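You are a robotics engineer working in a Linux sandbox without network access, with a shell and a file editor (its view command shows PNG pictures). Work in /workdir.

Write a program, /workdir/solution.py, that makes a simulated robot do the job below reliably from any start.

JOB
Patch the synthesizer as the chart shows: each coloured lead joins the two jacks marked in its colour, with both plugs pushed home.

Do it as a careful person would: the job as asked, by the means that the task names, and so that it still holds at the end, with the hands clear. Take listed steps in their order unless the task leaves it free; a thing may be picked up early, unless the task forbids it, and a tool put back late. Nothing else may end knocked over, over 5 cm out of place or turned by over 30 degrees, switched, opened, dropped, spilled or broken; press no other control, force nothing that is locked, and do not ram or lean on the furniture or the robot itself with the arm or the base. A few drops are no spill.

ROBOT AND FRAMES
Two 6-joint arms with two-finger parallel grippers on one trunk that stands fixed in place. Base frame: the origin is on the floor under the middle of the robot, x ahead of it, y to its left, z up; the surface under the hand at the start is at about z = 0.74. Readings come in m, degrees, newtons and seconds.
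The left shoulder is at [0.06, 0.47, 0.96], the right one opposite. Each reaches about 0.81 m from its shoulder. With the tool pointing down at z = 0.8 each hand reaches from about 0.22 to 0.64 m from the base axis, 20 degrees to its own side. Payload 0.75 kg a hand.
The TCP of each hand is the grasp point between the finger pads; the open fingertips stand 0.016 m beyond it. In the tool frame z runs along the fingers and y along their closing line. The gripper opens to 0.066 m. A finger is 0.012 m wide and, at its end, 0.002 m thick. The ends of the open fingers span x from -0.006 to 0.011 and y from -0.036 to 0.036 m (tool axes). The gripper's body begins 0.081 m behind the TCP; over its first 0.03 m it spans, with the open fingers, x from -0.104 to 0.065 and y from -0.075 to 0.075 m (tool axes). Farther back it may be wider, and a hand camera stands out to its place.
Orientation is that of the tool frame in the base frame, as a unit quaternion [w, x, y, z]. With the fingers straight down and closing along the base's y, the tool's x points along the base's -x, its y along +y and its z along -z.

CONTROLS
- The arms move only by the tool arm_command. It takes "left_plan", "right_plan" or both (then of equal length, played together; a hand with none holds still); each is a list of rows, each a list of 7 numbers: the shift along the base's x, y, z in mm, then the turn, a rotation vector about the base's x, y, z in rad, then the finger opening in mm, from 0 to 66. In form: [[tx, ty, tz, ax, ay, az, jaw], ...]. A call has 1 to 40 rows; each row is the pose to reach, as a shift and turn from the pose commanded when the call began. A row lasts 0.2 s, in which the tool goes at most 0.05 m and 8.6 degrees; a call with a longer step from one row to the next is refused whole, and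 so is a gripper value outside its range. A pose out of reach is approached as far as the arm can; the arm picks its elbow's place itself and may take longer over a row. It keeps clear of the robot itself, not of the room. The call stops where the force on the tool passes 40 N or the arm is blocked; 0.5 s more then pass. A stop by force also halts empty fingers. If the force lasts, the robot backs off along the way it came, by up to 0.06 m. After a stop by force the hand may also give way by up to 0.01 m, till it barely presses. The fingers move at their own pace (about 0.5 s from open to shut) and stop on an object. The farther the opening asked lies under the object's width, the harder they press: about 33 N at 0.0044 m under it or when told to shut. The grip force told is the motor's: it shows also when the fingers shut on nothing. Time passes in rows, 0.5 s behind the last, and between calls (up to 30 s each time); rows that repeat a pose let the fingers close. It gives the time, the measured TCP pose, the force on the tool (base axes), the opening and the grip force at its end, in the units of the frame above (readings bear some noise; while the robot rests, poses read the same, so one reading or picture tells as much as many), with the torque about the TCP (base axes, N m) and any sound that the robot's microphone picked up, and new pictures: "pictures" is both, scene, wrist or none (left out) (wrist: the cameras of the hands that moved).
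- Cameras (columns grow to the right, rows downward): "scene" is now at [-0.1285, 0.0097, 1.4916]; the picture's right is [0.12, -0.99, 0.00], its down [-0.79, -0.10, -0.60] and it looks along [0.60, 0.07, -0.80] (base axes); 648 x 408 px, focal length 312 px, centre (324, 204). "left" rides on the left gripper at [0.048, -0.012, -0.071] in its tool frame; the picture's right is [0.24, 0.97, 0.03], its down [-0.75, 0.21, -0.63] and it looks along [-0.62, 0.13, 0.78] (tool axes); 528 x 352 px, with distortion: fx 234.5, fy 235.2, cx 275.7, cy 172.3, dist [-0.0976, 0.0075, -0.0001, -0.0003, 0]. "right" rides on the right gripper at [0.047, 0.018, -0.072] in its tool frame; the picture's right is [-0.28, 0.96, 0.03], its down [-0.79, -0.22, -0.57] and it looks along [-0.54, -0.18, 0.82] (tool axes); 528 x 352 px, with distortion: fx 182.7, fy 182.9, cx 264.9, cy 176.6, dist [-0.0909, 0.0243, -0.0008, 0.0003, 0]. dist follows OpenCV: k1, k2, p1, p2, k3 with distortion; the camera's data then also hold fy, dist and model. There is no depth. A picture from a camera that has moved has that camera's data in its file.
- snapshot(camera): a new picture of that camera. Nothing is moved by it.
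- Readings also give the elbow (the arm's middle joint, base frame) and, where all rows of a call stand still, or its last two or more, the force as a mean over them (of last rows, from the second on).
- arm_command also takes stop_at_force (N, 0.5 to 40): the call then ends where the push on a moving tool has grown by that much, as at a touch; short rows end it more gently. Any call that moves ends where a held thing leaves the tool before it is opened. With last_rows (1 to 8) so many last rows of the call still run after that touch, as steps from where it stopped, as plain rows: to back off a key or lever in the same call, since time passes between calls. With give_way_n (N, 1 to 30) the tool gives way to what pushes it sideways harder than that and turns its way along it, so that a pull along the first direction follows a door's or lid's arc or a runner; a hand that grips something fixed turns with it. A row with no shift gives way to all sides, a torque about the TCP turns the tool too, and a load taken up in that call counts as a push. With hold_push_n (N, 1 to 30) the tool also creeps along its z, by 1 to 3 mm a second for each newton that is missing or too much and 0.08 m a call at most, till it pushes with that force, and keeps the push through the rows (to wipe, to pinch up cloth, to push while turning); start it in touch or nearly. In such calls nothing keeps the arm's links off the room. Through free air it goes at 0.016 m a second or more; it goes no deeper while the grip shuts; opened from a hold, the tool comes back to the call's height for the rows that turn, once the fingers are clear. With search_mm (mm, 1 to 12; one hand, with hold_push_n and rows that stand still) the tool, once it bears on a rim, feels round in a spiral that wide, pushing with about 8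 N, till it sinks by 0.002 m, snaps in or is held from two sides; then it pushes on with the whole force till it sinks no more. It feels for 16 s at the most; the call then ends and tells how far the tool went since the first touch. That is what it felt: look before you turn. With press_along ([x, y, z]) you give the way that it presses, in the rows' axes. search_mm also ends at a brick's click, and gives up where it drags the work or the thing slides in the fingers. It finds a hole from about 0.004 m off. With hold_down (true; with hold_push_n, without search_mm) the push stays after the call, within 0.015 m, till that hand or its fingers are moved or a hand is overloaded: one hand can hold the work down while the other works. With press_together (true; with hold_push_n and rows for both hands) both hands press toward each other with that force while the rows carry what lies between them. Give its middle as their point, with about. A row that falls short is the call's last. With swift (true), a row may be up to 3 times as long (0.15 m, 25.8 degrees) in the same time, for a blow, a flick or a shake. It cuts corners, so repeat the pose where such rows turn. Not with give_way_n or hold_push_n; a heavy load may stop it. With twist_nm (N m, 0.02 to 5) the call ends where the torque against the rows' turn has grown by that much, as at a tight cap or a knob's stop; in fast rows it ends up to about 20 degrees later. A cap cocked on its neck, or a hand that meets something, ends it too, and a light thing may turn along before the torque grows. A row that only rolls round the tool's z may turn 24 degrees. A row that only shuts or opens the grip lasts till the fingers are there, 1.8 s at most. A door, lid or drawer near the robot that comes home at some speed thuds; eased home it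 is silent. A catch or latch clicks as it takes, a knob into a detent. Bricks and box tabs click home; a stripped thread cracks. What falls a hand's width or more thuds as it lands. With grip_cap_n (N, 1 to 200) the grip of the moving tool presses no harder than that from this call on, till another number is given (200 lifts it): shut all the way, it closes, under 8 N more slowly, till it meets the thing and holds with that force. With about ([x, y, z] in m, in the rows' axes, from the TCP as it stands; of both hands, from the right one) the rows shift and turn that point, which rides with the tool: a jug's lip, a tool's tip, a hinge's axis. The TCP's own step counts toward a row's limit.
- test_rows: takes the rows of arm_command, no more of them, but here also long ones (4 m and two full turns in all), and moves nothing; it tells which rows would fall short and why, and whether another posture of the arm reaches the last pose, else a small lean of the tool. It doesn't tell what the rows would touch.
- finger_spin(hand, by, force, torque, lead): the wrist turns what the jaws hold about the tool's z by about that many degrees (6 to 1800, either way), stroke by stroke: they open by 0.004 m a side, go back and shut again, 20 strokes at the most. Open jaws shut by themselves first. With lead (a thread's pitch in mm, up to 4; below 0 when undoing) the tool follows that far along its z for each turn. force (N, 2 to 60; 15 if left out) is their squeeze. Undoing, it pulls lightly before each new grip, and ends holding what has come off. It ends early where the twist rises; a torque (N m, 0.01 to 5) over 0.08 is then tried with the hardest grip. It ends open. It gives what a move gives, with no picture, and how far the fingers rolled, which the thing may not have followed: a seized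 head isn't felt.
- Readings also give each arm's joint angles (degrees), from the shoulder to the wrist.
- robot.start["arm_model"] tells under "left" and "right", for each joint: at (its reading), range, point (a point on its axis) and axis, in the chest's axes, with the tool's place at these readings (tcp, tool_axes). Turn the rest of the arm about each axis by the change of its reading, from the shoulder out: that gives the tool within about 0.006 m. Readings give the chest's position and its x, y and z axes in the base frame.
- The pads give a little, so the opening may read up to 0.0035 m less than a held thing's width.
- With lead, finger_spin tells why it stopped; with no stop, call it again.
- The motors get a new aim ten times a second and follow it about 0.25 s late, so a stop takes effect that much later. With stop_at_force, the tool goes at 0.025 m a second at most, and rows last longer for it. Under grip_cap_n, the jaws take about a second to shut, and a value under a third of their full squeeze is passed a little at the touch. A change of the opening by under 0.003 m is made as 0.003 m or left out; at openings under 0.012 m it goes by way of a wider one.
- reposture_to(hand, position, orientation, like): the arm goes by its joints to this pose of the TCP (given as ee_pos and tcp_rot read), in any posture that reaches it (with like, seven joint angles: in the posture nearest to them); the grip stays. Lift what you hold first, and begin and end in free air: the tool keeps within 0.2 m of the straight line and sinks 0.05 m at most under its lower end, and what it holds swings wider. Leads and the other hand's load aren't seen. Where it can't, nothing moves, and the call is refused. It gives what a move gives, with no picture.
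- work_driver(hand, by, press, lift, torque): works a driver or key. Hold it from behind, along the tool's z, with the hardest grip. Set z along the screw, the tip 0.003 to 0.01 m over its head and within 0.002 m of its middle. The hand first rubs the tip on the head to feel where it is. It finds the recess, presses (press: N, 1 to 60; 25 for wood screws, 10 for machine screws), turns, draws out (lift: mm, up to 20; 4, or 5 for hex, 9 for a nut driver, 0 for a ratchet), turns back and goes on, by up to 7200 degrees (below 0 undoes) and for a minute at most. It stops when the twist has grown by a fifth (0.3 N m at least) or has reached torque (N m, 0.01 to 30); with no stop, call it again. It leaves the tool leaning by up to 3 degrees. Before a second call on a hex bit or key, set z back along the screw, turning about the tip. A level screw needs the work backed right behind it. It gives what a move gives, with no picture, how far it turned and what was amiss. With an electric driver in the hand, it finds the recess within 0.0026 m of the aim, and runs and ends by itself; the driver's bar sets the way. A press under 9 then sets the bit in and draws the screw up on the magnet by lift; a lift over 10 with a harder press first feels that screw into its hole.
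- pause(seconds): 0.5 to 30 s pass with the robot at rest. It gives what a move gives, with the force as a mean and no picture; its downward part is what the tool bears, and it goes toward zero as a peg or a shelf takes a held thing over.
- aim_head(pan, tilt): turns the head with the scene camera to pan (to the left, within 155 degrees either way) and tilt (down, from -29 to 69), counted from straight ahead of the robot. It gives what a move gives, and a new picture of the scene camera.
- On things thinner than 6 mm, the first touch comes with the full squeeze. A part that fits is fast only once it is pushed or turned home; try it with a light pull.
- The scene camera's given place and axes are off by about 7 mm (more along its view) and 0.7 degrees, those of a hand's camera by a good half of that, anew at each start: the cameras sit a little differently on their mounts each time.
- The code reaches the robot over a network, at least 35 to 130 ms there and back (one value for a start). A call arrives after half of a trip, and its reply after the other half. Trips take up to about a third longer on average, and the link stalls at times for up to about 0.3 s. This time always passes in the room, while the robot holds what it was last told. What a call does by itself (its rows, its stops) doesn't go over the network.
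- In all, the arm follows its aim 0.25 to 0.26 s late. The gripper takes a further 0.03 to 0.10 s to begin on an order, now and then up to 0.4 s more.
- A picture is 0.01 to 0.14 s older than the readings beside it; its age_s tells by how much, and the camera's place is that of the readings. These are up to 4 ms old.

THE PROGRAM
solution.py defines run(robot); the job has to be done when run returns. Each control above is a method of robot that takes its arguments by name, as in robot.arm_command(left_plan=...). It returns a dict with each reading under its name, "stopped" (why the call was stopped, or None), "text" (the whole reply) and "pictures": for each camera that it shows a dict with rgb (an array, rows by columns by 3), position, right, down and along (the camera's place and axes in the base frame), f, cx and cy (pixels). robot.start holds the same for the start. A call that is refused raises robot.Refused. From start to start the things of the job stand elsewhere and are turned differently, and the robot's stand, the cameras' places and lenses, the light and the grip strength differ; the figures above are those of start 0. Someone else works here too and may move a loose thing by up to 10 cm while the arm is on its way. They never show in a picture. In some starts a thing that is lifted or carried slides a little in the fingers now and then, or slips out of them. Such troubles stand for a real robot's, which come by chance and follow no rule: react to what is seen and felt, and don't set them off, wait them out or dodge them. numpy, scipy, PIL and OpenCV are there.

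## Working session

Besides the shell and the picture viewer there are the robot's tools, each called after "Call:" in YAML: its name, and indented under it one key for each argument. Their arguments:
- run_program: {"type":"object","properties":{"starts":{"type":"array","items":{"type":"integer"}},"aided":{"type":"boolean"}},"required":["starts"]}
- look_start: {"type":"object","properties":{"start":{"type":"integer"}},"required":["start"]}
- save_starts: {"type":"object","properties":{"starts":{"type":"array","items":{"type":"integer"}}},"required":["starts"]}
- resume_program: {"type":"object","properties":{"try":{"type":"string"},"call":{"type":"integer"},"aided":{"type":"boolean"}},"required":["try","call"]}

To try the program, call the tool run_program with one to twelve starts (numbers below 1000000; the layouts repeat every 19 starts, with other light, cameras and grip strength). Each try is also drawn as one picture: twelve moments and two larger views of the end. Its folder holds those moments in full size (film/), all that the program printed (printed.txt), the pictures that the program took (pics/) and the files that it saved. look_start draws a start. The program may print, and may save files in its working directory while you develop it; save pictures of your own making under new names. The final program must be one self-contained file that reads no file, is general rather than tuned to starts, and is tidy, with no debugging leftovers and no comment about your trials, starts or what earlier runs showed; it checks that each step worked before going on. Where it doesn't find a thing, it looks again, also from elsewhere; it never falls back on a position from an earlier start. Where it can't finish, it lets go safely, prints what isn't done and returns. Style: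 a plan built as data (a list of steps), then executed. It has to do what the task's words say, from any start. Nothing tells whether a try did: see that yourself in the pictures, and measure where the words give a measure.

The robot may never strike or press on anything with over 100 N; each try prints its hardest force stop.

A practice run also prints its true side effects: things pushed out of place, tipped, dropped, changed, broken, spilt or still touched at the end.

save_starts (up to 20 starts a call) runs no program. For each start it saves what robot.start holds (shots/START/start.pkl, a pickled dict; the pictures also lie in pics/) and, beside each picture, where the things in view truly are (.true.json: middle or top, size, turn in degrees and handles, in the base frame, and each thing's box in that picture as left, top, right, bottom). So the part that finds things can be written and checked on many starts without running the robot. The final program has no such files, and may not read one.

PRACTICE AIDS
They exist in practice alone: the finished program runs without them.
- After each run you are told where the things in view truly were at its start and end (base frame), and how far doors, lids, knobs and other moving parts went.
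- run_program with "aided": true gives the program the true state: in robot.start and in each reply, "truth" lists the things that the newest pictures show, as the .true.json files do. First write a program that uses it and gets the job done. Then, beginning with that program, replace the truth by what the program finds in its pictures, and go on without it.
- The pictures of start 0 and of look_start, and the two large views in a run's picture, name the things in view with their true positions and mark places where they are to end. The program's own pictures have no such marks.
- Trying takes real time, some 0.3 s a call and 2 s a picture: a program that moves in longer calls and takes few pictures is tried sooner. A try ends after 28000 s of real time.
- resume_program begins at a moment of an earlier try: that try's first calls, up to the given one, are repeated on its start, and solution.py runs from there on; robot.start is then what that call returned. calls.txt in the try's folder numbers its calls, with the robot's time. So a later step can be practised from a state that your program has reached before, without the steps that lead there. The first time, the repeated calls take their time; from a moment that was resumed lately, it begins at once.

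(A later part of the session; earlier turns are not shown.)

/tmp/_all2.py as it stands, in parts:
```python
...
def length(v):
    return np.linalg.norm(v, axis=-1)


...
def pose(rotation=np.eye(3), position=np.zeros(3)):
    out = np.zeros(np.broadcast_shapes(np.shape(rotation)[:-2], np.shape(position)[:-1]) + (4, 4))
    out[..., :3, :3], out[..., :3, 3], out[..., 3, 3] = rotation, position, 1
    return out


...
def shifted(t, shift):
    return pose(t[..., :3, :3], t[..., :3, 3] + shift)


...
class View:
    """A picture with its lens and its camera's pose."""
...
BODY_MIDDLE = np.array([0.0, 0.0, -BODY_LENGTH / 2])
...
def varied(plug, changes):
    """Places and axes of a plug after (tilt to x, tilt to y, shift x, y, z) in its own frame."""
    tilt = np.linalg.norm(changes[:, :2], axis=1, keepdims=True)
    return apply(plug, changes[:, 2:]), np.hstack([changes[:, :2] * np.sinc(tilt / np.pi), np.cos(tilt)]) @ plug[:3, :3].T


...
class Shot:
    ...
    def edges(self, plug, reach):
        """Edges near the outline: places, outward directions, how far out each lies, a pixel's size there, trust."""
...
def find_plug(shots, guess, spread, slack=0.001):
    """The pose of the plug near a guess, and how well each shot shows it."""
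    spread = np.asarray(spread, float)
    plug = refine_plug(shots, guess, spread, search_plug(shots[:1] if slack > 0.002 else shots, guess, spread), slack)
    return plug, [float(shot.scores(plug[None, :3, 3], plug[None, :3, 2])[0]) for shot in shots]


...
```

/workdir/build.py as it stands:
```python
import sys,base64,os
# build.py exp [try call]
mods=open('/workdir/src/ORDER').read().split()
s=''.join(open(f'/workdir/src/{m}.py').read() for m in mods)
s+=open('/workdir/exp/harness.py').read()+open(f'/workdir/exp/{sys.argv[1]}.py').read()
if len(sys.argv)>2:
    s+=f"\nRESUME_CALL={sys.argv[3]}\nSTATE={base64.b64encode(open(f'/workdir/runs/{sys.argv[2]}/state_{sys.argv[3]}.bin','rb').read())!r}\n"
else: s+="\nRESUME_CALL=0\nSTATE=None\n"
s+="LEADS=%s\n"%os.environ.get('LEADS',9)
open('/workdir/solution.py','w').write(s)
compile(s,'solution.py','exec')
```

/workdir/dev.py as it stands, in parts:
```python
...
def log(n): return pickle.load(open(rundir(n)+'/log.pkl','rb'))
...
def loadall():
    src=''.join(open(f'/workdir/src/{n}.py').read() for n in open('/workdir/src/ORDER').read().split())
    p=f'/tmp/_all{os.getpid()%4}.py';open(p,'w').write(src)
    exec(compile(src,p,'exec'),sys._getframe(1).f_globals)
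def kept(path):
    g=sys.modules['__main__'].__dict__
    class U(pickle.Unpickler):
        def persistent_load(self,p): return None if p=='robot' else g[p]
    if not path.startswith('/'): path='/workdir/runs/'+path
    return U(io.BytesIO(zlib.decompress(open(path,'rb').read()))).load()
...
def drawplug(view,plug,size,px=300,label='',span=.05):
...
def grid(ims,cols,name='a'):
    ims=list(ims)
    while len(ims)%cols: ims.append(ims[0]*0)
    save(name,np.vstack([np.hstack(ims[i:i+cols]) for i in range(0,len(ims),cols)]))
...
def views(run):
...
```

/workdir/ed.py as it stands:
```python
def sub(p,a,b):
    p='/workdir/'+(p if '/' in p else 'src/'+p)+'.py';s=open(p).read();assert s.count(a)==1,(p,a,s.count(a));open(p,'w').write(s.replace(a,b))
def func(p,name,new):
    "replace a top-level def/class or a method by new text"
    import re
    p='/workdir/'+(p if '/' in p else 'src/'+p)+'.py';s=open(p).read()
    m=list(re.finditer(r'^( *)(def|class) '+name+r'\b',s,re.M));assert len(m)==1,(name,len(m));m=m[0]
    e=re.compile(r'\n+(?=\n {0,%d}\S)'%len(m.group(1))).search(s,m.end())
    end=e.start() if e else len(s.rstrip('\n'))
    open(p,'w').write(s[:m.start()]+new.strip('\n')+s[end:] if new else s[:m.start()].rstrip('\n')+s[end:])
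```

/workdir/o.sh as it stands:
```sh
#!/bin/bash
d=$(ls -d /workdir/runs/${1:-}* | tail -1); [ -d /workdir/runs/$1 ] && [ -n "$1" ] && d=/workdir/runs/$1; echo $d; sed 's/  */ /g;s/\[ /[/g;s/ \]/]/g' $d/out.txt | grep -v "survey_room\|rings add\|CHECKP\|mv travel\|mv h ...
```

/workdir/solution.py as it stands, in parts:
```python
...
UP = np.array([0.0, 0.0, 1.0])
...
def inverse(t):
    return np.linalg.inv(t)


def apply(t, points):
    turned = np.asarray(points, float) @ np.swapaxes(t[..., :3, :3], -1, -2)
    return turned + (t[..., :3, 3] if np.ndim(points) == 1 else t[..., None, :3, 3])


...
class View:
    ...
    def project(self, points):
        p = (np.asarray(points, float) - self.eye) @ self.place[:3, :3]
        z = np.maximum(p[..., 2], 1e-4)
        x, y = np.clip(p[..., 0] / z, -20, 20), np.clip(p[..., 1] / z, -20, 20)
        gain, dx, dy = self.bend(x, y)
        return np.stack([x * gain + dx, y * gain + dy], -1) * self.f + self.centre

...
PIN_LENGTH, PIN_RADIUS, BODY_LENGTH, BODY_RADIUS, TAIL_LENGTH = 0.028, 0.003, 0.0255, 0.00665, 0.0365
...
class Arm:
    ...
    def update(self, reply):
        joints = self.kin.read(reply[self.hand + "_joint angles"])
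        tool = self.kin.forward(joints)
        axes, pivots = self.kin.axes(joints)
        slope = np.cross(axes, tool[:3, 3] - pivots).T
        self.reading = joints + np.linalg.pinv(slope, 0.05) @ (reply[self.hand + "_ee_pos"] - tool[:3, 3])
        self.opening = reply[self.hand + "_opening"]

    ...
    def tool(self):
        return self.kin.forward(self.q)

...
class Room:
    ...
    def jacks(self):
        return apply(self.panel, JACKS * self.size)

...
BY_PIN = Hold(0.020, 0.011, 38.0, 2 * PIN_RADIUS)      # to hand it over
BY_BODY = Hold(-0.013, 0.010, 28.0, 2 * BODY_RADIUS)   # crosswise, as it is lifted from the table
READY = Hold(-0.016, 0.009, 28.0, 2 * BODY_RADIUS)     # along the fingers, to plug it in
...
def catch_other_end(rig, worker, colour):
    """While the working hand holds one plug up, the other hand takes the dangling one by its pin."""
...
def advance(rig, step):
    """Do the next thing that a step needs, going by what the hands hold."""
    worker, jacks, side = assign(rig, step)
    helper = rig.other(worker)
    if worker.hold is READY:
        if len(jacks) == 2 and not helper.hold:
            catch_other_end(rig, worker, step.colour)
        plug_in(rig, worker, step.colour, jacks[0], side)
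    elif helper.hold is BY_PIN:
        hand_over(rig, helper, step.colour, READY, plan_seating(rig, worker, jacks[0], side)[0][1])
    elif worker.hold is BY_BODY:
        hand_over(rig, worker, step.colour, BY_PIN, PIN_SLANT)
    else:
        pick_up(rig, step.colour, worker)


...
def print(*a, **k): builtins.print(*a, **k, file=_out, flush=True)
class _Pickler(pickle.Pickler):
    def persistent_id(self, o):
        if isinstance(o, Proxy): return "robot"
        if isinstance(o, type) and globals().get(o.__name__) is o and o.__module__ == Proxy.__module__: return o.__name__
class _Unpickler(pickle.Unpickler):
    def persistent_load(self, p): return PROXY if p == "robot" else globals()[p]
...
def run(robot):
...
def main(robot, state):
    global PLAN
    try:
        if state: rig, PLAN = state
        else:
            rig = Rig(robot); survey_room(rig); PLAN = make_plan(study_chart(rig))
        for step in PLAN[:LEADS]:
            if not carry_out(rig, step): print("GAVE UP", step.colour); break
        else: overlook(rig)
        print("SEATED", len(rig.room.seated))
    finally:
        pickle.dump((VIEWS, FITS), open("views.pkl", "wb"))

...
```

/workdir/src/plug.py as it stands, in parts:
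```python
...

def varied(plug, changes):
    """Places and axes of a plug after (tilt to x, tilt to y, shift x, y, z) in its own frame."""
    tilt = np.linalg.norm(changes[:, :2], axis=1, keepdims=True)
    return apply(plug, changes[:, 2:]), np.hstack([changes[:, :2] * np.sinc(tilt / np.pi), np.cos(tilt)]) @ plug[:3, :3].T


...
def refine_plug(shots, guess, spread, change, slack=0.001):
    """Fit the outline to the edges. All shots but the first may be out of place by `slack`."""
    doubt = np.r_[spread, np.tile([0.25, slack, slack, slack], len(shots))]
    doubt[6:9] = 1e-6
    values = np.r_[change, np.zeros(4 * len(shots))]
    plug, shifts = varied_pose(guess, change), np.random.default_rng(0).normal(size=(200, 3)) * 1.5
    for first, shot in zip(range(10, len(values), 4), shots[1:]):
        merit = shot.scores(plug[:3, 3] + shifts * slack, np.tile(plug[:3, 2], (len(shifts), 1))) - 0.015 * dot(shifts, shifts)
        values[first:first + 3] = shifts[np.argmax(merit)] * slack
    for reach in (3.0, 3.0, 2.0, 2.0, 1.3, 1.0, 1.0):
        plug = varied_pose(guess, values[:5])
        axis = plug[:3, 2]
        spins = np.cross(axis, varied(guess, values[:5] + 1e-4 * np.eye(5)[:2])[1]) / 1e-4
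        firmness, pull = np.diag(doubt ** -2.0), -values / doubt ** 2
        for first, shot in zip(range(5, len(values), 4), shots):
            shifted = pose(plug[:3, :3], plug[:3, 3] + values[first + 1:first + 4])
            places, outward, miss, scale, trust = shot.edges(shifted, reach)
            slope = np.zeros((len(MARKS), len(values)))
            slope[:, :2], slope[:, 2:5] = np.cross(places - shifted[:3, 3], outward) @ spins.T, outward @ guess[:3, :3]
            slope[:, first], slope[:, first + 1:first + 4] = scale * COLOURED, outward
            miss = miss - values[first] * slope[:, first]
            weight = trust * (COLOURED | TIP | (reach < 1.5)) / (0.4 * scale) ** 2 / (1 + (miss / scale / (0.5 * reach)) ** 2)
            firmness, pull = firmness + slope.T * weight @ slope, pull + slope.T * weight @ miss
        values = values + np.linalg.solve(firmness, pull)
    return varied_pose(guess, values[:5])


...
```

Call:
resume_program:
  try: "021_start0"
  call: 129

```text
start 0: the program ran to its end; ended at 167 s after 6 calls; force stops 0; side effects: none; picture: runs/022_start0/film.png
truly, at the start (base frame, m): red patch lead middle [0.455, -0.305, 0.743]; red plug middle [0.41, -0.213, 0.747], turned 5.0 degrees; red plug middle [0.47, -0.182, 0.747], turned 179.0 degrees; orange patch lead middle [0.455, 0.467, 0.743]; orange plug middle [0.398, 0.38, 0.747], turned -9.0 degrees; orange plug middle [0.447, 0.344, 0.747], turned 147.0 degrees; yellow patch lead middle [0.321, 0.441, 0.743]; yellow plug middle [0.33, 0.324, 0.747], turned -169.0 degrees; yellow plug middle [0.383, 0.348, 0.747], turned -158.0 degrees; green patch lead middle [0.613, 0.449, 0.743]; green plug middle [0.578, 0.348, 0.747], turned 162.0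 degrees; green plug middle [0.593, 0.337, 0.747], turned 15.0 degrees; teal patch lead middle [0.677, 0.425, 0.743]; teal plug middle [0.637, 0.321, 0.747], turned 75.0 degrees; teal plug middle [0.688, 0.31, 0.747], turned 171.0 degrees; blue patch lead middle [0.501, -0.273, 0.745]
truly, at the end (base frame, m): red patch lead middle [0.455, 0.242, 0.772]; red plug middle [0.407, 0.141, 0.747], turned 156.0 degrees; red plug middle [0.42, 0.21, 0.762], turned 115.0 degrees; orange patch lead middle [0.455, 0.467, 0.743]; orange plug middle [0.398, 0.38, 0.747], turned -9.0 degrees; orange plug middle [0.447, 0.344, 0.747], turned 147.0 degrees; yellow patch lead middle [0.321, 0.441, 0.743]; yellow plug middle [0.33, 0.324, 0.747], turned -169.0 degrees; yellow plug middle [0.383, 0.348, 0.747], turned -158.0 degrees; green patch lead middle [0.613, 0.449, 0.743]; green plug middle [0.578, 0.348, 0.747], turned 162.0 degrees; green plug middle [0.593, 0.337, 0.747], turned 15.0 degrees; teal patch lead middle [0.677, 0.425, 0.743]; teal plug middle [0.637, 0.321, 0.747], turned 75.0 degrees; teal plug middle [0.688, 0.31, 0.747], turned 171.0 degrees; blue patch lead middle [0.551, -0.259, 0.743]
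```

```bash
cd /workdir && python - <<'E'
from ed import *
sub('plan','''    if worker.hold is READY:
        if len(jacks) == 2 and not helper.hold:
            catch_other_end(rig, worker, step.colour)
        plug_in''','''    if worker.hold is READY and len(jacks) == 2 and not helper.hold:
        catch_other_end(rig, worker, step.colour)
    elif worker.hold is READY:
        plug_in''')
sub('./build',"mods=open","open('/workdir/solution.py','w').write('def run(robot): print(\"BUILD FAILED\")')\nmods=open")
E
LEADS=2 python build.py full 021_start0 101 && echo ok
```

```text
ok
```

Call:
resume_program:
  try: "021_start0"
  call: 101

```text
start 0: the program ran to its end; ended at 442 s after 198 calls; force stops 1, the hardest at 40 N; side effects: patch red b is still touched; picture: runs/023_start0/film.png
truly, at the start (base frame, m): red patch lead middle [0.455, -0.305, 0.743]; red plug middle [0.41, -0.213, 0.747], turned 5.0 degrees; red plug middle [0.47, -0.182, 0.747], turned 179.0 degrees; orange patch lead middle [0.455, 0.467, 0.743]; orange plug middle [0.398, 0.38, 0.747], turned -9.0 degrees; orange plug middle [0.447, 0.344, 0.747], turned 147.0 degrees; yellow patch lead middle [0.321, 0.441, 0.743]; yellow plug middle [0.33, 0.324, 0.747], turned -169.0 degrees; yellow plug middle [0.383, 0.348, 0.747], turned -158.0 degrees; green patch lead middle [0.613, 0.449, 0.743]; green plug middle [0.578, 0.348, 0.747], turned 162.0 degrees; green plug middle [0.593, 0.337, 0.747], turned 15.0 degrees; teal patch lead middle [0.677, 0.425, 0.743]; teal plug middle [0.637, 0.321, 0.747], turned 75.0 degrees; teal plug middle [0.688, 0.31, 0.747], turned 171.0 degrees; blue patch lead middle [0.501, -0.273, 0.745]
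truly, at the end (base frame, m): red patch lead middle [0.55, 0.165, 0.892]; red plug middle [0.569, 0.225, 0.805], turned 89.0 degrees; red plug middle [0.474, 0.088, 0.937], turned 79.0 degrees; orange patch lead middle [0.457, 0.465, 0.743]; orange plug middle [0.397, 0.378, 0.747], turned -13.0 degrees; orange plug middle [0.447, 0.344, 0.747], turned 4.0 degrees; yellow patch lead middle [0.319, 0.439, 0.743]; yellow plug middle [0.331, 0.324, 0.747], turned -176.0 degrees; yellow plug middle [0.38, 0.345, 0.747], turned -164.0 degrees; green patch lead middle [0.613, 0.449, 0.743]; green plug middle [0.579, 0.348, 0.747], turned 161.0 degrees; green plug middle [0.593, 0.337, 0.747], turned -2.0 degrees; teal patch lead middle [0.677, 0.425, 0.743]; teal plug middle [0.637, 0.321, 0.747], turned 75.0 degrees; teal plug middle [0.688, 0.31, 0.747], turned 171.0 degrees; blue patch lead middle [0.551, -0.259, 0.743]
```

```bash
cd /workdir && ./o.sh | grep -v "pick_up\|fit see_plug" | head -150
```

```text
/workdir/runs/023_start0
[101 t=0] PICK_UP red left
[103 t=142] rings overlook 24
[104 t=147] >> ['heard: thud']
[107 t=149] loose []
[111 t=154] loose []
[115 t=160] loose []
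[119 t=164] loose []
[123 t=170] loose []
[127 t=178] loose []
[131 t=188] loose []
[135 t=196] loose []
[140 t=210] loose []
[144 t=218] loose []
[148 t=224] loose []
[152 t=235] loose []
[157 t=248] loose []
TROUBLE no red plug was found that can be picked up
[157 t=248] RECOVER
[158 t=249] grip l 25 25.0 F 4 -0 2
[159 t=251] mv recover r 591 -69 917 e -0.1 -1.1 -4.6 F 11 8 -2 o 65.9
[159 t=251] PICK_UP red left
[161 t=255] rings overlook 24
[165 t=262] loose [('356 416 745', True, 0.71), ('346 507 744', True, 0.61)]
[165 t=262] opt plan_pick 0.5 1.47 0.00 0.01 -0.00 0.00 cpu 0.1
[165 t=262] opt plan_pick 0.5 1.48 0.00 -0.02 0.00 0.00 cpu 0.1
[173 t=274] grip l 0 12.2 F 2 -0 2
[173 t=274] closed held 14.3 0.0 10.8 phi 84.1
[174 t=276] HAND_OVER left red
[174 t=276] opt plan_meeting 0.0 0.43 -0.01 1.19 0.09 0.23 -1.50 1.39 1.25 cpu 0.2
[180 t=290] mv take r 421 -12 1176 e 0.2 -0.2 -2.3 F -6 -7 -3 o 37.8
[181 t=290] grip r 0 4.8 F -4 -4 0
[181 t=290] closed held -19.1 0.0 3.5 phi 71.4
[182 t=292] grip l 23.299999999999997 23.4 F -8 5 -3
[184 t=295] HAND_OVER right red
[184 t=295] opt plan_meeting 3.8 0.39 0.14 1.18 0.02 0.08 1.27 -0.78 0.40 cpu 0.2
[190 t=306] mv take l 392 147 1210 e -0.1 -0.4 -0.2 F -8 8 -10 o 28.2
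[191 t=306] grip l 0 12.2 F -8 8 -4
[191 t=306] closed held 8.6 0.0 23.7 phi 23.0
[192 t=308] grip r 16.0 15.7 F -4 -4 -2
[196 t=311] fit hand_over 0.77 0.52 d -2.1 -0.2 -0.0 tilt 2.8 -1.2
[196 t=311] CATCH_OTHER_END left red
[196 t=311] opt plan_catch 2.1 0.49 1.18 cpu 0.0
[198 t=314] opt plan_catch 3.2 -0.59 1.18 cpu 0.0
[200 t=318] opt plan_catch 4.7 -0.20 0.94 cpu 0.0
[210 t=326] swing 0.1 0.3 -0.1 0.1
[211 t=328] mv take r 445 122 921 e 0.5 -1.1 0.2 F -5 -9 3 o 37.8
[212 t=329] grip r 0 4.8 F -5 -8 4
[212 t=329] closed held -15.0 0.0 -0.8 phi 53.4
[212 t=329] PLUG_IN left red 0
[212 t=329] opt plan_waiting 0.1 0.47 0.09 0.94 -0.06 0.22 0.82 cpu 0.1
[214 t=336] mv plug_in l 559 231 883 e 0.2 0.1 2.1 F 1 0 2 o 12.2
[215 t=336] fit take_aim 0.67 d -0.9 0.3 0.4 tilt 0.2 0.4
[215 t=336] rings take_aim 1
[215 t=336] aim held 6.0 0.1 25.2 phi 26.0 fix 0.4 0.1 0.3 tip 1.7 0.8 32.0
[216 t=338] mv plug_in l 558 231 858 e 0.5 0.2 0.2 F -2 -1 2 o 12.2
[217 t=338] fit take_aim 0.74 d -0.6 0.2 0.4 tilt -0.2 0.1
[217 t=338] rings take_aim 3
[217 t=338] aim held 5.6 0.2 25.8 phi 25.8 fix 0.6 0.1 0.1 tip 1.4 0.3 6.7
[218 t=339] mv plug_in l 557 231 854 e 0.2 -0.1 -0.7 F -0 -0 2 o 12.2
[219 t=341] mv plug_in l 561 230 851 e 3.9 -1.1 10.9 F -2 2 12 o 12.2
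[220 t=341] fit take_aim 0.76 d 0.4 0.2 0.4 tilt 0.7 0.8
[220 t=341] rings take_aim 4
[220 t=341] aim held 6.2 0.4 25.9 phi 26.5 fix 0.4 0.3 0.4 tip 4.0 -0.5 -0.0
[221 t=343] mv plug_in l 559 231 857 e -1.6 0.8 -2.8 F 2 -1 -0 o 12.2
[222 t=344] mv plug_in l 557 231 853 e -0.0 0.5 -1.1 F 9 -4 -0 o 12.2
[223 t=345] mv plug_in l 558 230 855 e 1.2 -0.5 0.2 F 8 -5 0 o 12.2
[224 t=346] mv plug_in l 558 231 854 e 0.5 -0.1 -0.7 F 8 -4 0 o 12.2
[225 t=348] mv plug_in l 560 230 850 e 2.6 -0.7 9.7 F -2 0 10 o 12.2
[226 t=348] fit take_aim 0.75 d 0.5 0.1 -0.0 tilt 0.7 0.4
[226 t=348] rings take_aim 4
[226 t=348] aim held 6.7 0.4 25.7 phi 27.2 fix 0.5 0.3 0.1 tip 3.0 -0.8 -1.4
[227 t=350] mv plug_in l 559 230 857 e -0.5 -0.0 -1.0 F 2 -2 0 o 12.2
[228 t=351] mv plug_in l 559 230 854 e 1.0 0.0 0.6 F 0 0 2 o 12.2
[229 t=352] mv plug_in l 559 231 854 e 0.5 1.0 0.4 F 0 1 -1 o 12.2
[230 t=353] mv plug_in l 558 229 854 e 0.0 -0.6 1.0 F 2 -1 1 o 12.2
[231 t=355] mv plug_in l 563 229 851 e 4.8 -0.9 11.2 F -6 3 11 o 12.2
[232 t=355] fit take_aim 0.72 d -0.0 0.2 0.5 tilt 0.3 1.2
[232 t=355] rings take_aim 3
[232 t=355] aim held 6.9 0.7 26.2 phi 27.5 fix 0.6 0.4 0.5 tip 7.4 -2.2 -1.2
[233 t=356] mv plug_in l 563 229 857 e -0.2 0.4 -1.3 F 1 -1 1 o 12.2
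[234 t=358] mv plug_in l 558 232 852 e -0.7 -0.5 -1.6 F 7 -5 0 o 12.2
[235 t=359] mv plug_in l 558 233 854 e -0.7 0.3 0.0 F 4 -2 0 o 12.2
[236 t=361] mv plug_in l 562 232 844 e 3.3 -0.2 4.7 F 1 -0 4 o 12.2
[237 t=362] >> ['stopped in row 7 (left hand): the force on the tool passed its limit at 40 N (the readings are from after the stop); the commanded pose is now the measured one']
TROUBLE a move was stopped: stopped in row 7 (left hand): the force on the tool passed its limit at 40 N (the readings are from after the stop); the commanded pose is now the measured one
[237 t=362] RECOVER
[238 t=364] mv recover l 554 230 906 e 5.3 -4.2 9.8 F 8 -5 0 o 12.2
[239 t=365] PLUG_IN left red 0
[239 t=365] opt plan_waiting 0.1 0.47 0.09 0.94 -0.06 0.22 0.82 cpu 0.1
[241 t=369] mv plug_in l 558 231 882 e 0.6 -0.4 0.0 F 2 1 3 o 12.2
[242 t=369] fit take_aim 0.76 d 0.2 0.4 -3.5 tilt 0.2 0.3
[242 t=369] fit take_aim 0.76 d 0.6 0.4 -3.8 tilt 0.8 0.2
[242 t=369] rings take_aim 1
[242 t=369] aim held 5.6 1.0 22.6 phi 28.3 fix 0.4 0.1 0.3 tip 0.2 0.3 34.1
[243 t=371] mv plug_in l 558 231 855 e 1.0 0.1 0.0 F 1 -1 4 o 12.2
[244 t=371] fit take_aim 0.76 d 0.5 -0.0 -0.1 tilt 0.4 -0.0
[244 t=371] rings take_aim 3
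[244 t=371] aim held 6.0 0.9 22.2 phi 28.6 fix 0.5 0.3 0.2 tip 0.2 0.5 7.1
[245 t=372] mv plug_in l 559 231 851 e 1.0 -0.5 -0.2 F -0 -0 2 o 12.2
[246 t=374] mv plug_in l 558 231 849 e -0.0 0.4 -1.7 F 9 -4 0 o 12.2
[247 t=375] mv plug_in l 557 231 849 e -0.9 0.4 -2.1 F 3 -1 -0 o 12.2
[248 t=376] mv plug_in l 559 231 846 e 1.8 0.3 9.1 F -4 2 10 o 12.2
[249 t=376] fit take_aim 0.74 d 0.9 -0.0 -0.8 tilt 0.3 0.3
[249 t=376] rings take_aim 3
[249 t=376] aim held 6.4 0.9 21.1 phi 29.0 fix 0.5 0.2 0.3 tip 1.4 0.5 -1.0
[250 t=378] mv plug_in l 559 231 853 e -0.4 -0.2 -1.3 F -0 0 0 o 12.2
[251 t=379] mv plug_in l 560 230 851 e 1.1 -1.0 1.7 F -0 1 3 o 12.2
[252 t=380] mv plug_in l 559 231 849 e -0.6 0.1 0.0 F 3 -3 -1 o 12.2
[253 t=382] mv plug_in l 561 230 846 e 1.8 -1.1 10.4 F -4 2 11 o 12.2
[254 t=382] fit take_aim 0.67 d -0.0 0.1 0.1 tilt 0.4 0.3
[254 t=382] rings take_aim 2
[254 t=382] aim held 6.5 1.0 21.2 phi 29.3 fix 0.2 0.3 0.6 tip 3.0 -0.9 -1.3
[255 t=384] mv plug_in l 561 230 852 e 0.2 -0.5 -1.3 F 3 -2 0 o 12.2
[256 t=385] mv plug_in l 560 229 849 e 0.6 -0.9 0.5 F 1 0 3 o 12.2
[257 t=386] mv plug_in l 560 230 847 e -0.3 0.5 -1.4 F 7 -4 0 o 12.2
[258 t=387] mv plug_in l 560 230 849 e 0.0 0.2 0.5 F 4 -4 -0 o 12.2
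[259 t=389] mv plug_in l 563 229 845 e 2.7 -0.2 10.2 F -3 3 12 o 12.5
[260 t=389] fit take_aim 0.72 d 0.8 -0.0 -0.8 tilt 0.7 0.2
[260 t=389] rings take_aim 2
[260 t=389] aim held 6.8 0.9 20.1 phi 30.1 fix -0.2 0.3 0.9 tip 3.2 -1.6 -0.9
[261 t=390] mv plug_in l 563 229 851 e 0.3 -0.7 -1.9 F 1 -1 1 o 12.2
[262 t=392] mv plug_in l 561 233 848 e -0.0 0.5 -0.1 F 8 -4 0 o 12.2
[263 t=394] mv plug_in l 564 232 844 e 2.7 -0.4 10.1 F -3 2 13 o 12.2
[264 t=394] fit take_aim 0.72 d 0.5 -0.1 -1.2 tilt -0.0 -0.3
[264 t=394] rings take_aim 2
[264 t=394] aim held 6.6 0.7 18.8 phi 30.0 fix -0.3 0.3 1.2 tip 4.7 0.5 -0.2
[265 t=395] mv plug_in l 564 233 851 e 0.4 0.6 -1.4 F 1 -0 -1 o 12.2
[266 t=396] mv plug_in l 559 231 847 e -0.2 0.3 -0.6 F 5 -2 -1 o 12.2
[267 t=398] mv plug_in l 561 230 843 e 2.3 -1.2 10.2 F -4 3 12 o 12.2
[268 t=398] fit take_aim 0.73 d 1.2 -0.1 -0.5 tilt 0.3 0.3
[268 t=398] rings take_aim 3
[268 t=398] aim held 7.3 0.7 17.8 phi 30.3 fix 0.3 0.2 0.4 tip 1.0 -1.6 -1.2
[269 t=400] mv plug_in l 561 231 850 e -0.3 0.9 -1.1 F 2 -0 -0 o 12.2
[270 t=401] mv plug_in l 562 231 847 e -0.8 0.2 0.1 F -8 4 1 o 12.2
[271 t=402] mv plug_in l 565 229 842 e 1.7 -1.3 10.0 F -3 3 12 o 12.2
[272 t=402] fit take_aim 0.72 d -1.5 0.3 0.2 tilt 0.2 0.6
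[272 t=402] rings take_aim 2
[272 t=402] aim held 6.2 1.0 18.7 phi 30.5 fix 0.1 0.4 1.0 tip 6.0 -1.6 -1.8
[273 t=404] mv plug_in l 564 229 851 e -0.4 0.0 0.3 F 2 -1 0 o 12.2
[274 t=405] mv plug_in l 559 232 843 e -1.3 -0.5 -2.5 F 7 -4 -1 o 12.2
[275 t=406] mv plug_in l 559 232 845 e -1.4 -0.5 -0.7 F 0 -0 0 o 12.2
[276 t=408] mv plug_in l 560 232 845 e -0.5 -0.3 -0.4 F -2 0 -1 o 12.2
[277 t=409] mv plug_in l 563 232 841 e 2.7 -1.0 9.8 F -3 2 10 o 12.2
[278 t=409] fit take_aim 0.69 d -0.1 0.0 -0.6 tilt 0.4 -0.0
[278 t=409] rings take_aim 3
[278 t=409] aim held 5.8 1.0 18.3 phi 30.9 fix 0.1 0.1 0.6 tip 4.8 0.1 -2.8
[279 t=411] mv plug_in l 563 233 848 e -0.4 1.5 -0.9 F 0 -1 -0 o 12.2
[280 t=412] mv plug_in l 561 230 846 e 0.2 -0.4 1.3 F -6 3 2 o 12.2
[281 t=413] mv plug_in l 561 230 845 e -0.1 -0.0 0.6 F -7 4 1 o 12.2
```

```bash
cd /workdir && grep -l search_mm exp/*.py src_old/*.py runs/*/solution.py; python - <<'E'
from ed import *
sub('exp/harness','''        if isinstance(o, Proxy): return "robot"
''','''        if isinstance(o, Proxy): return "robot"
        if isinstance(o, Hold): return next(n for n in ("BY_PIN", "BY_BODY", "READY") if globals()[n] is o)
''')
sub('exp/full','''        if state: rig, PLAN = state
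''','''        if state:
            rig, PLAN = state
            for arm in rig.arms: arm.hold = arm.hold and min((BY_PIN, BY_BODY, READY), key=lambda h: abs(h.station - arm.hold.station))
''')
E
cat > t3.py <<'E'
from dev import *; loadall()
np.set_printoptions(precision=1)
shot,V,F,rig=views(23)
rig,_=kept('023_start0/state_212.bin');W=rig.arms[0];room=rig.room
f=[f for f in F if f['n']==[217]][0];held=inverse(V[217]['tool'])@f['plug']
for n,name,kw,e in log(23):
    if 213<n<240 and name!='snapshot':
        W.update(e);p=W.tool@held;print(n,(apply(p,UP*PIN_LENGTH*room.size)-room.jacks[0])*1e3,np.degrees(p[:2,2]),np.array2string(np.degrees(W.q),precision=2),e['left_force'])
        if n in(219,237): print(np.array(kw['left_plan'])[:,:6]*[1,1,1,57,57,57])
ims=[]
for n in (217,220,226,232,249,264,268,278):
    v=shot(n).view;c=v.project(room.jacks[0]);k=4;ims.append(cv2.warpAffine(v.rgb,np.array([[-k,0,190+k*c[0]],[0,-k,250+k*c[1]]]),(380,380),flags=cv2.INTER_CUBIC))
grid(ims,4)
E
python t3.py; ./o.sh | tail -22
```

```text
214 [ 1.9  0.9 31.4] [0.3 0.7] [-29.95  30.23  84.75  18.03  43.27 -36.51] [0.8, 0.1, 2.1]
216 [0.7 0.2 6.6] [0.1 0. ] [-29.79  32.12  86.68  18.54  39.3  -37.91] [-1.5, -0.6, 2.2]
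218 [-0.5 -0.2  2.2] [-0.1 -0. ] [-29.82  32.43  86.98  18.44  38.79 -37.81] [-0.3, -0.2, 2.1]
219 [ 4.4 -1.5 -0. ] [ 1.2 -0.3] [-29.82  32.79  87.31  19.74  36.96 -38.91] [-2.2, 1.5, 11.8]
[[  0.3   0.   -2.3  -0.1   0.    0.2]
 [  0.3   0.   -5.7  -0.1   0.    0.2]
 [  0.3   0.   -9.2  -0.1   0.    0.2]
 [  0.2   0.  -11.9  -0.1   0.    0.3]
 [  0.2   0.  -13.5  -0.1   0.    0.3]
 [  0.2   0.  -14.   -0.1   0.    0.3]]
221 [ 2.5 -0.6  5.1] [ 0.9 -0.2] [-29.8   32.13  87.24  19.15  37.97 -38.21] [1.6, -0.7, -0.2]
222 [ 0.2 -0.4  1.8] [ 0.5 -0.7] [-29.63  32.12  87.86  18.44  37.38 -38.11] [9.3, -4.3, -0.3]
223 [ 1.8 -1.7  3.2] [ 0.9 -1.2] [-29.61  32.02  87.9   18.45  36.87 -38.41] [8.3, -5.1, 0.1]
224 [ 1.1 -1.1  2.3] [ 0.9 -1. ] [-29.65  32.03  88.05  18.64  36.87 -38.41] [7.6, -4.5, 0.1]
225 [ 4.1 -2.1 -1.1] [ 1.8 -1.2] [-29.66  32.38  88.54  19.74  35.17 -39.41] [-1.9, 0.4, 10.1]
227 [ 3.3 -2.   5.8] [ 1.5 -1.2] [-29.63  31.74  88.05  18.84  36.49 -38.31] [1.8, -1.5, 0.1]
228 [ 3.5 -2.8  2.5] [ 1.6 -1.5] [-29.65  32.06  88.23  19.04  35.87 -39.11] [0.1, 0.2, 1.8]
229 [ 3.  -1.4  2.2] [ 1.4 -1.1] [-29.63  32.06  88.23  19.14  36.17 -38.81] [0.5, 0.9, -0.6]
230 [ 2.6 -3.4  2.9] [ 1.5 -1.5] [-29.84  32.    88.26  19.34  36.1  -39.81] [1.7, -1.4, 0.6]
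231 [ 8.4 -4.3 -0.7] [ 2.7 -2.2] [-29.52  32.54  88.53  19.94  33.88 -40.21] [-5.8, 2.9, 10.6]
233 [ 7.8 -3.7  6. ] [ 2.4 -1.9] [-29.5   31.96  87.98  19.24  35.31 -39.21] [1.2, -1.1, 0.9]
234 [ 2.3 -1.4  0.7] [ 1.5 -2.4] [-29.16  31.69  89.31  17.94  34.55 -38.31] [7.2, -5.3, 0.2]
235 [ 2.2 -0.5  2.3] [ 1.3 -2.3] [-29.05  31.55  89.15  17.54  34.99 -37.71] [3.7, -2.5, 0.0]
236 [ 7.2 -1.5 -6.9] [ 2.4 -2.8] [-28.88  32.66  89.64  18.83  32.27 -39.01] [1.2, -0.3, 4.1]
237 [  9.7  -1.9 -11. ] [ 3.5 -2.9] [-29.07  33.06  90.29  21.14  30.55 -41.51] [-2.4, 0.9, 4.9]
[[ -5.6  -1.6 -28.2   0.5   1.1  -0.1]
 [ -9.3   0.6 -36.4   1.    2.1   0. ]
 [-13.    2.7 -44.4   1.5   3.1   0.1]
 [-16.9   5.  -52.4   2.    4.1   0.3]
 [-20.9   7.3 -60.3   2.5   5.1   0.4]
 [-20.9   7.3 -60.3   2.5   5.1   0.4]
 [-20.9   7.3 -60.3   2.5   5.1   0.4]
 [-20.9   7.3 -60.3   2.5   5.1   0.4]
 [-15.9   4.4 -50.4   1.9   3.8   0.2]
 [-11.2   1.6 -40.4   1.2   2.6   0.1]
 [ -6.5  -1.  -30.3   0.6   1.3  -0.1]
 [ -2.1  -3.6 -19.9  -0.    0.1  -0.2]]
238 [ 1.4 -4.8 55.2] [ 4.7 -3.6] [-29.89  25.25  90.06  18.33  37.09 -38.71] [7.6, -5.0, 0.3]
239 [ 0.8 -4.2 55. ] [ 4.5 -3.4] [-29.88  25.22  90.08  18.33  37.29 -38.61] [-2.7, 1.5, 0.1]
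[285 t=418] opt plan_waiting 0.1 0.47 0.09 0.94 -0.06 0.22 0.82 cpu 0.1
[287 t=422] mv plug_in l 559 231 876 e -0.2 -0.0 0.7 F 1 1 2 o 12.2
[288 t=422] fit take_aim 0.74 d -1.1 -0.1 0.3 tilt 0.2 -0.3
[288 t=422] rings take_aim 1
[288 t=422] aim held 5.4 0.8 19.3 phi 31.2 fix 0.4 -0.1 0.3 tip 1.2 -0.1 30.7
[289 t=424] mv plug_in l 557 231 853 e -0.3 0.4 0.7 F 2 0 3 o 12.2
[290 t=424] fit take_aim 0.69 d 1.0 0.1 -0.2 tilt 0.3 0.4
[290 t=424] rings take_aim 1
[290 t=424] aim held 6.2 0.9 18.6 phi 31.5 fix 0.4 0.3 0.1 tip -1.6 0.8 7.8
[291 t=425] mv plug_in l 558 230 848 e -0.6 -0.6 0.3 F 1 -1 3 o 12.2
[292 t=427] mv plug_in l 559 230 840 e 0.7 -0.4 5.6 F -2 0 9 o 12.2
[293 t=430] PRESS (20, 0) False 4.5 3.8 0.1
[294 t=435] PRESS (26, 0.03) False 1.4 3.0 0.4
[295 t=436] grip l 21 21.4 F 4 -2 -2
[296 t=438] mv plug_in l 562 231 827 e 0.9 0.2 0.4 F -8 5 1 o 21.4
[297 t=439] grip l 0 0.0 F -7 4 3
[298 t=440] grip l 28.0 28.2 F -3 1 2
TROUBLE the left hand missed the plug
[298 t=440] RECOVER
[299 t=442] mv recover l 552 230 883 e -0.2 -0.9 -1.2 F 2 -0 -4 o 28.2
GAVE UP red
SEATED 0
```

View /workdir/v/a.png

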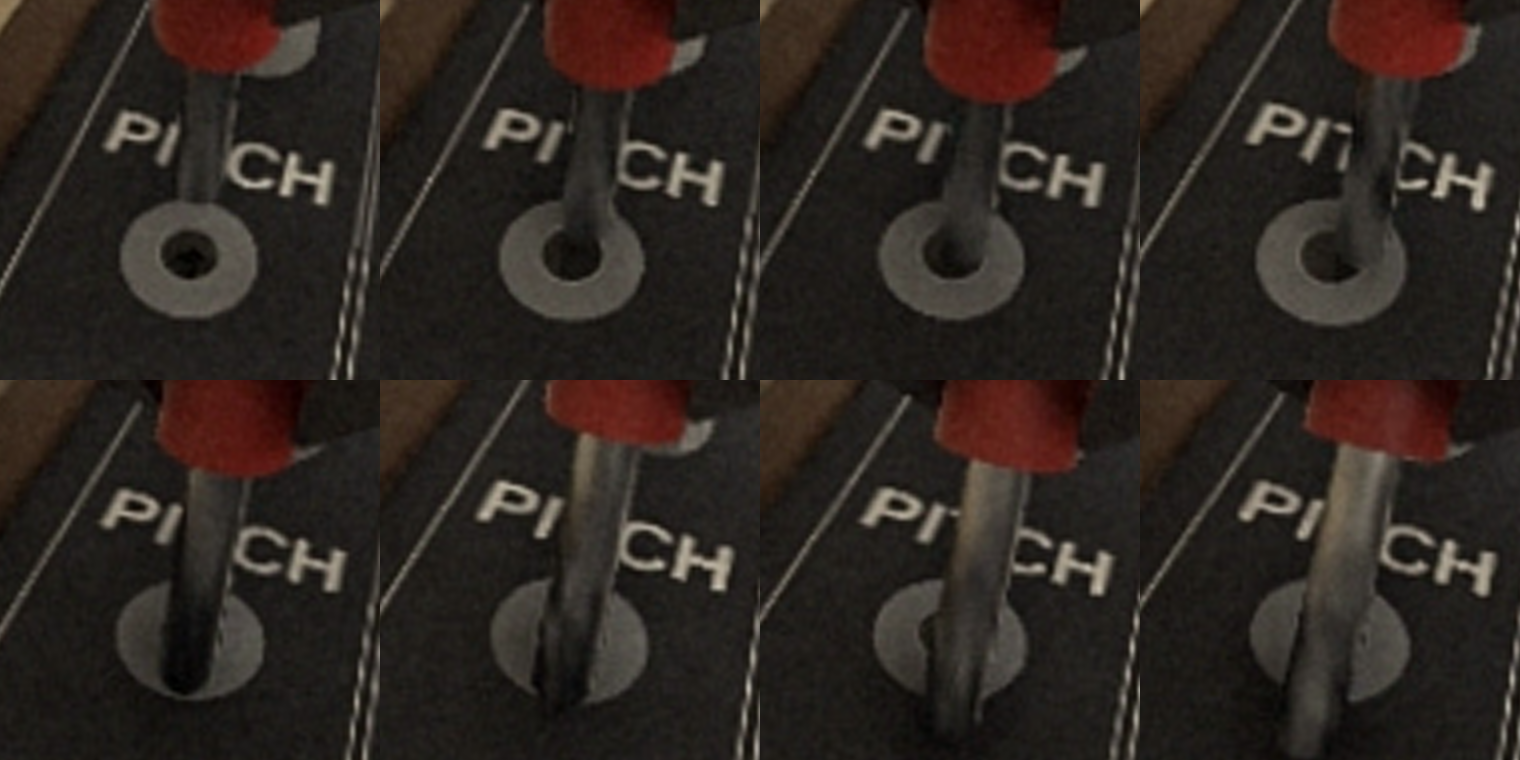

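```bash
cd /workdir && cat > t3.py <<'E'
from dev import *; loadall()
shot,V,F,rig=views(23);ims=[]
for n in (189,195,196,215,217,220,232,244):
    v=shot(n).view;f=[f for f in F if n in f['n']][-1]
    v=View({**v.picture,'rgb':(255*(v.rgb/255.)**.55).astype(np.uint8)},v.place)
    ims.append(drawplug(v,f['plug'],rig.room.size,560,str(n))[40:530,100:460])
grid(ims,4)
E
python t3.py
```

```text
(no output)
```

View /workdir/v/a.png

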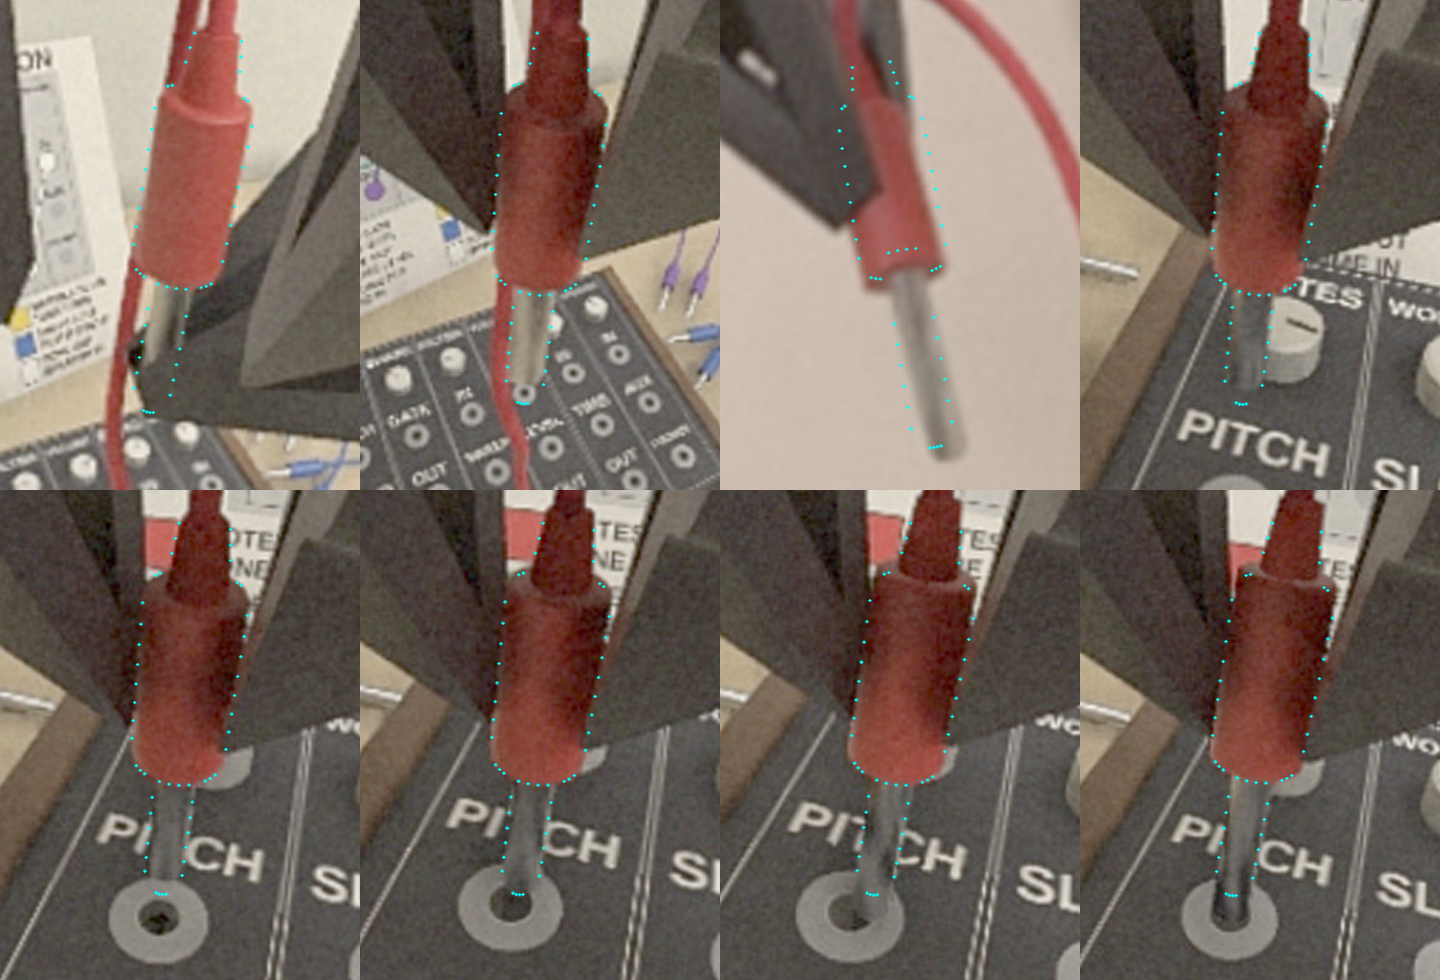

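```bash
cd /workdir && python - <<'E'
from ed import *
func('plug','varied','''def varied(plug, changes):
    """Places and axes of a plug after (tilt to x, tilt to y, shift x, y, z) in its own frame, about its body."""
    tilt = length(changes[:, :2])[:, None]
    axes = np.hstack([changes[:, :2] * np.sinc(tilt / np.pi), np.cos(tilt)]) @ plug[:3, :3].T
    return apply(plug, changes[:, 2:] + BODY_MIDDLE) - axes * BODY_MIDDLE[2], axes''')
sub('plug','''            shifted = pose(plug[:3, :3], plug[:3, 3] + values[first + 1:first + 4])
            places, outward, miss, scale, trust = shot.edges(shifted, reach)
''','''            shown = shifted(plug, values[first + 1:first + 4])
            places, outward, miss, scale, trust = shot.edges(shown, reach)
''')
sub('plug',"np.cross(places - shifted[:3, 3], outward)","np.cross(places - apply(shown, BODY_MIDDLE), outward)")
E
cat > t3.py <<'E'
from dev import *; loadall()
np.set_printoptions(precision=2)
ims=[]
for run,n in ((23,195),(20,100),(21,100)):
    shot,V,F,rig=views(run);f=[f for f in F if f['n']==[n,n+1]][0];T=V[n]['tool']
    def sh(p,s=''): h=inverse(T)@p;print(apply(h,BODY_MIDDLE)*1e3,np.degrees([np.arctan2(h[0,2],h[2,2]),h[1,2]]),apply(h,UP*.029)*1e3,np.array(s))
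    print();sh(f['guess']);sh(f['plug'])
    for sl in (.002,.003):
        p,s=find_plug([shot(n),shot(n+1)],f['guess'],[0.07, 0.02, 0.002, 0.001, 0.002],sl);sh(p,s)
    p2,s=find_plug([shot(n+1)],f['guess'],[0.07, 0.02, 0.004, 0.004, 0.004]);sh(p2,s)
    ims+=[drawplug(shot(n).view,p,rig.room.size,400)[:,70:330],drawplug(shot(n+1).view,p2,rig.room.size,400)[:,70:330]]
grid(ims,6)
E
python t3.py
```

```text
[ 3.66 -0.   11.91] [23.  0.] [19.97 -0.   50.35] 
[ 1.13  0.05 12.96] [25.84 -1.19] [19.32 -0.82 50.53] 
[ 1.    0.07 13.03] [26.04 -1.12] [19.32 -0.75 50.54] [0.78 0.5 ]
[ 0.49  0.23 13.56] [25.63 -0.92] [18.54 -0.44 51.2 ] [0.8  0.44]
[ 3.7   2.97 13.51] [26.46  1.2 ] [22.3   3.84 50.88] [0.65]

[ 3.19  0.   12.13] [23.16 -0.  ] [19.61 -0.   50.51] 
[ 1.57  0.11 13.2 ] [26.54 -1.02] [20.22 -0.63 50.54] 
[ 1.55  0.06 13.16] [27.07 -0.78] [20.54 -0.51 50.34] [0.8  0.38]
[ 1.82  0.06 13.21] [23.05 -0.49] [18.16 -0.3  51.63] [0.78 0.26]
[ 3.4   6.48 11.55] [27.25  1.01] [22.51  7.22 48.66] [0.35]

[ 3.29 -0.   11.27] [22.81  0.  ] [19.48 -0.   49.75] 
[ 2.13  0.06 12.31] [23.37 -0.1 ] [18.69 -0.01 50.64] 
[ 1.53  0.2  13.09] [27.36 -0.75] [20.72 -0.35 50.17] [0.79 0.48]
[ 2.24  0.05 12.07] [23.33 -0.12] [18.77 -0.04 50.41] [0.83 0.41]
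[ 4.23  5.54 10.55] [28.57  0.8 ] [24.19  6.13 47.21] [0.53]
```

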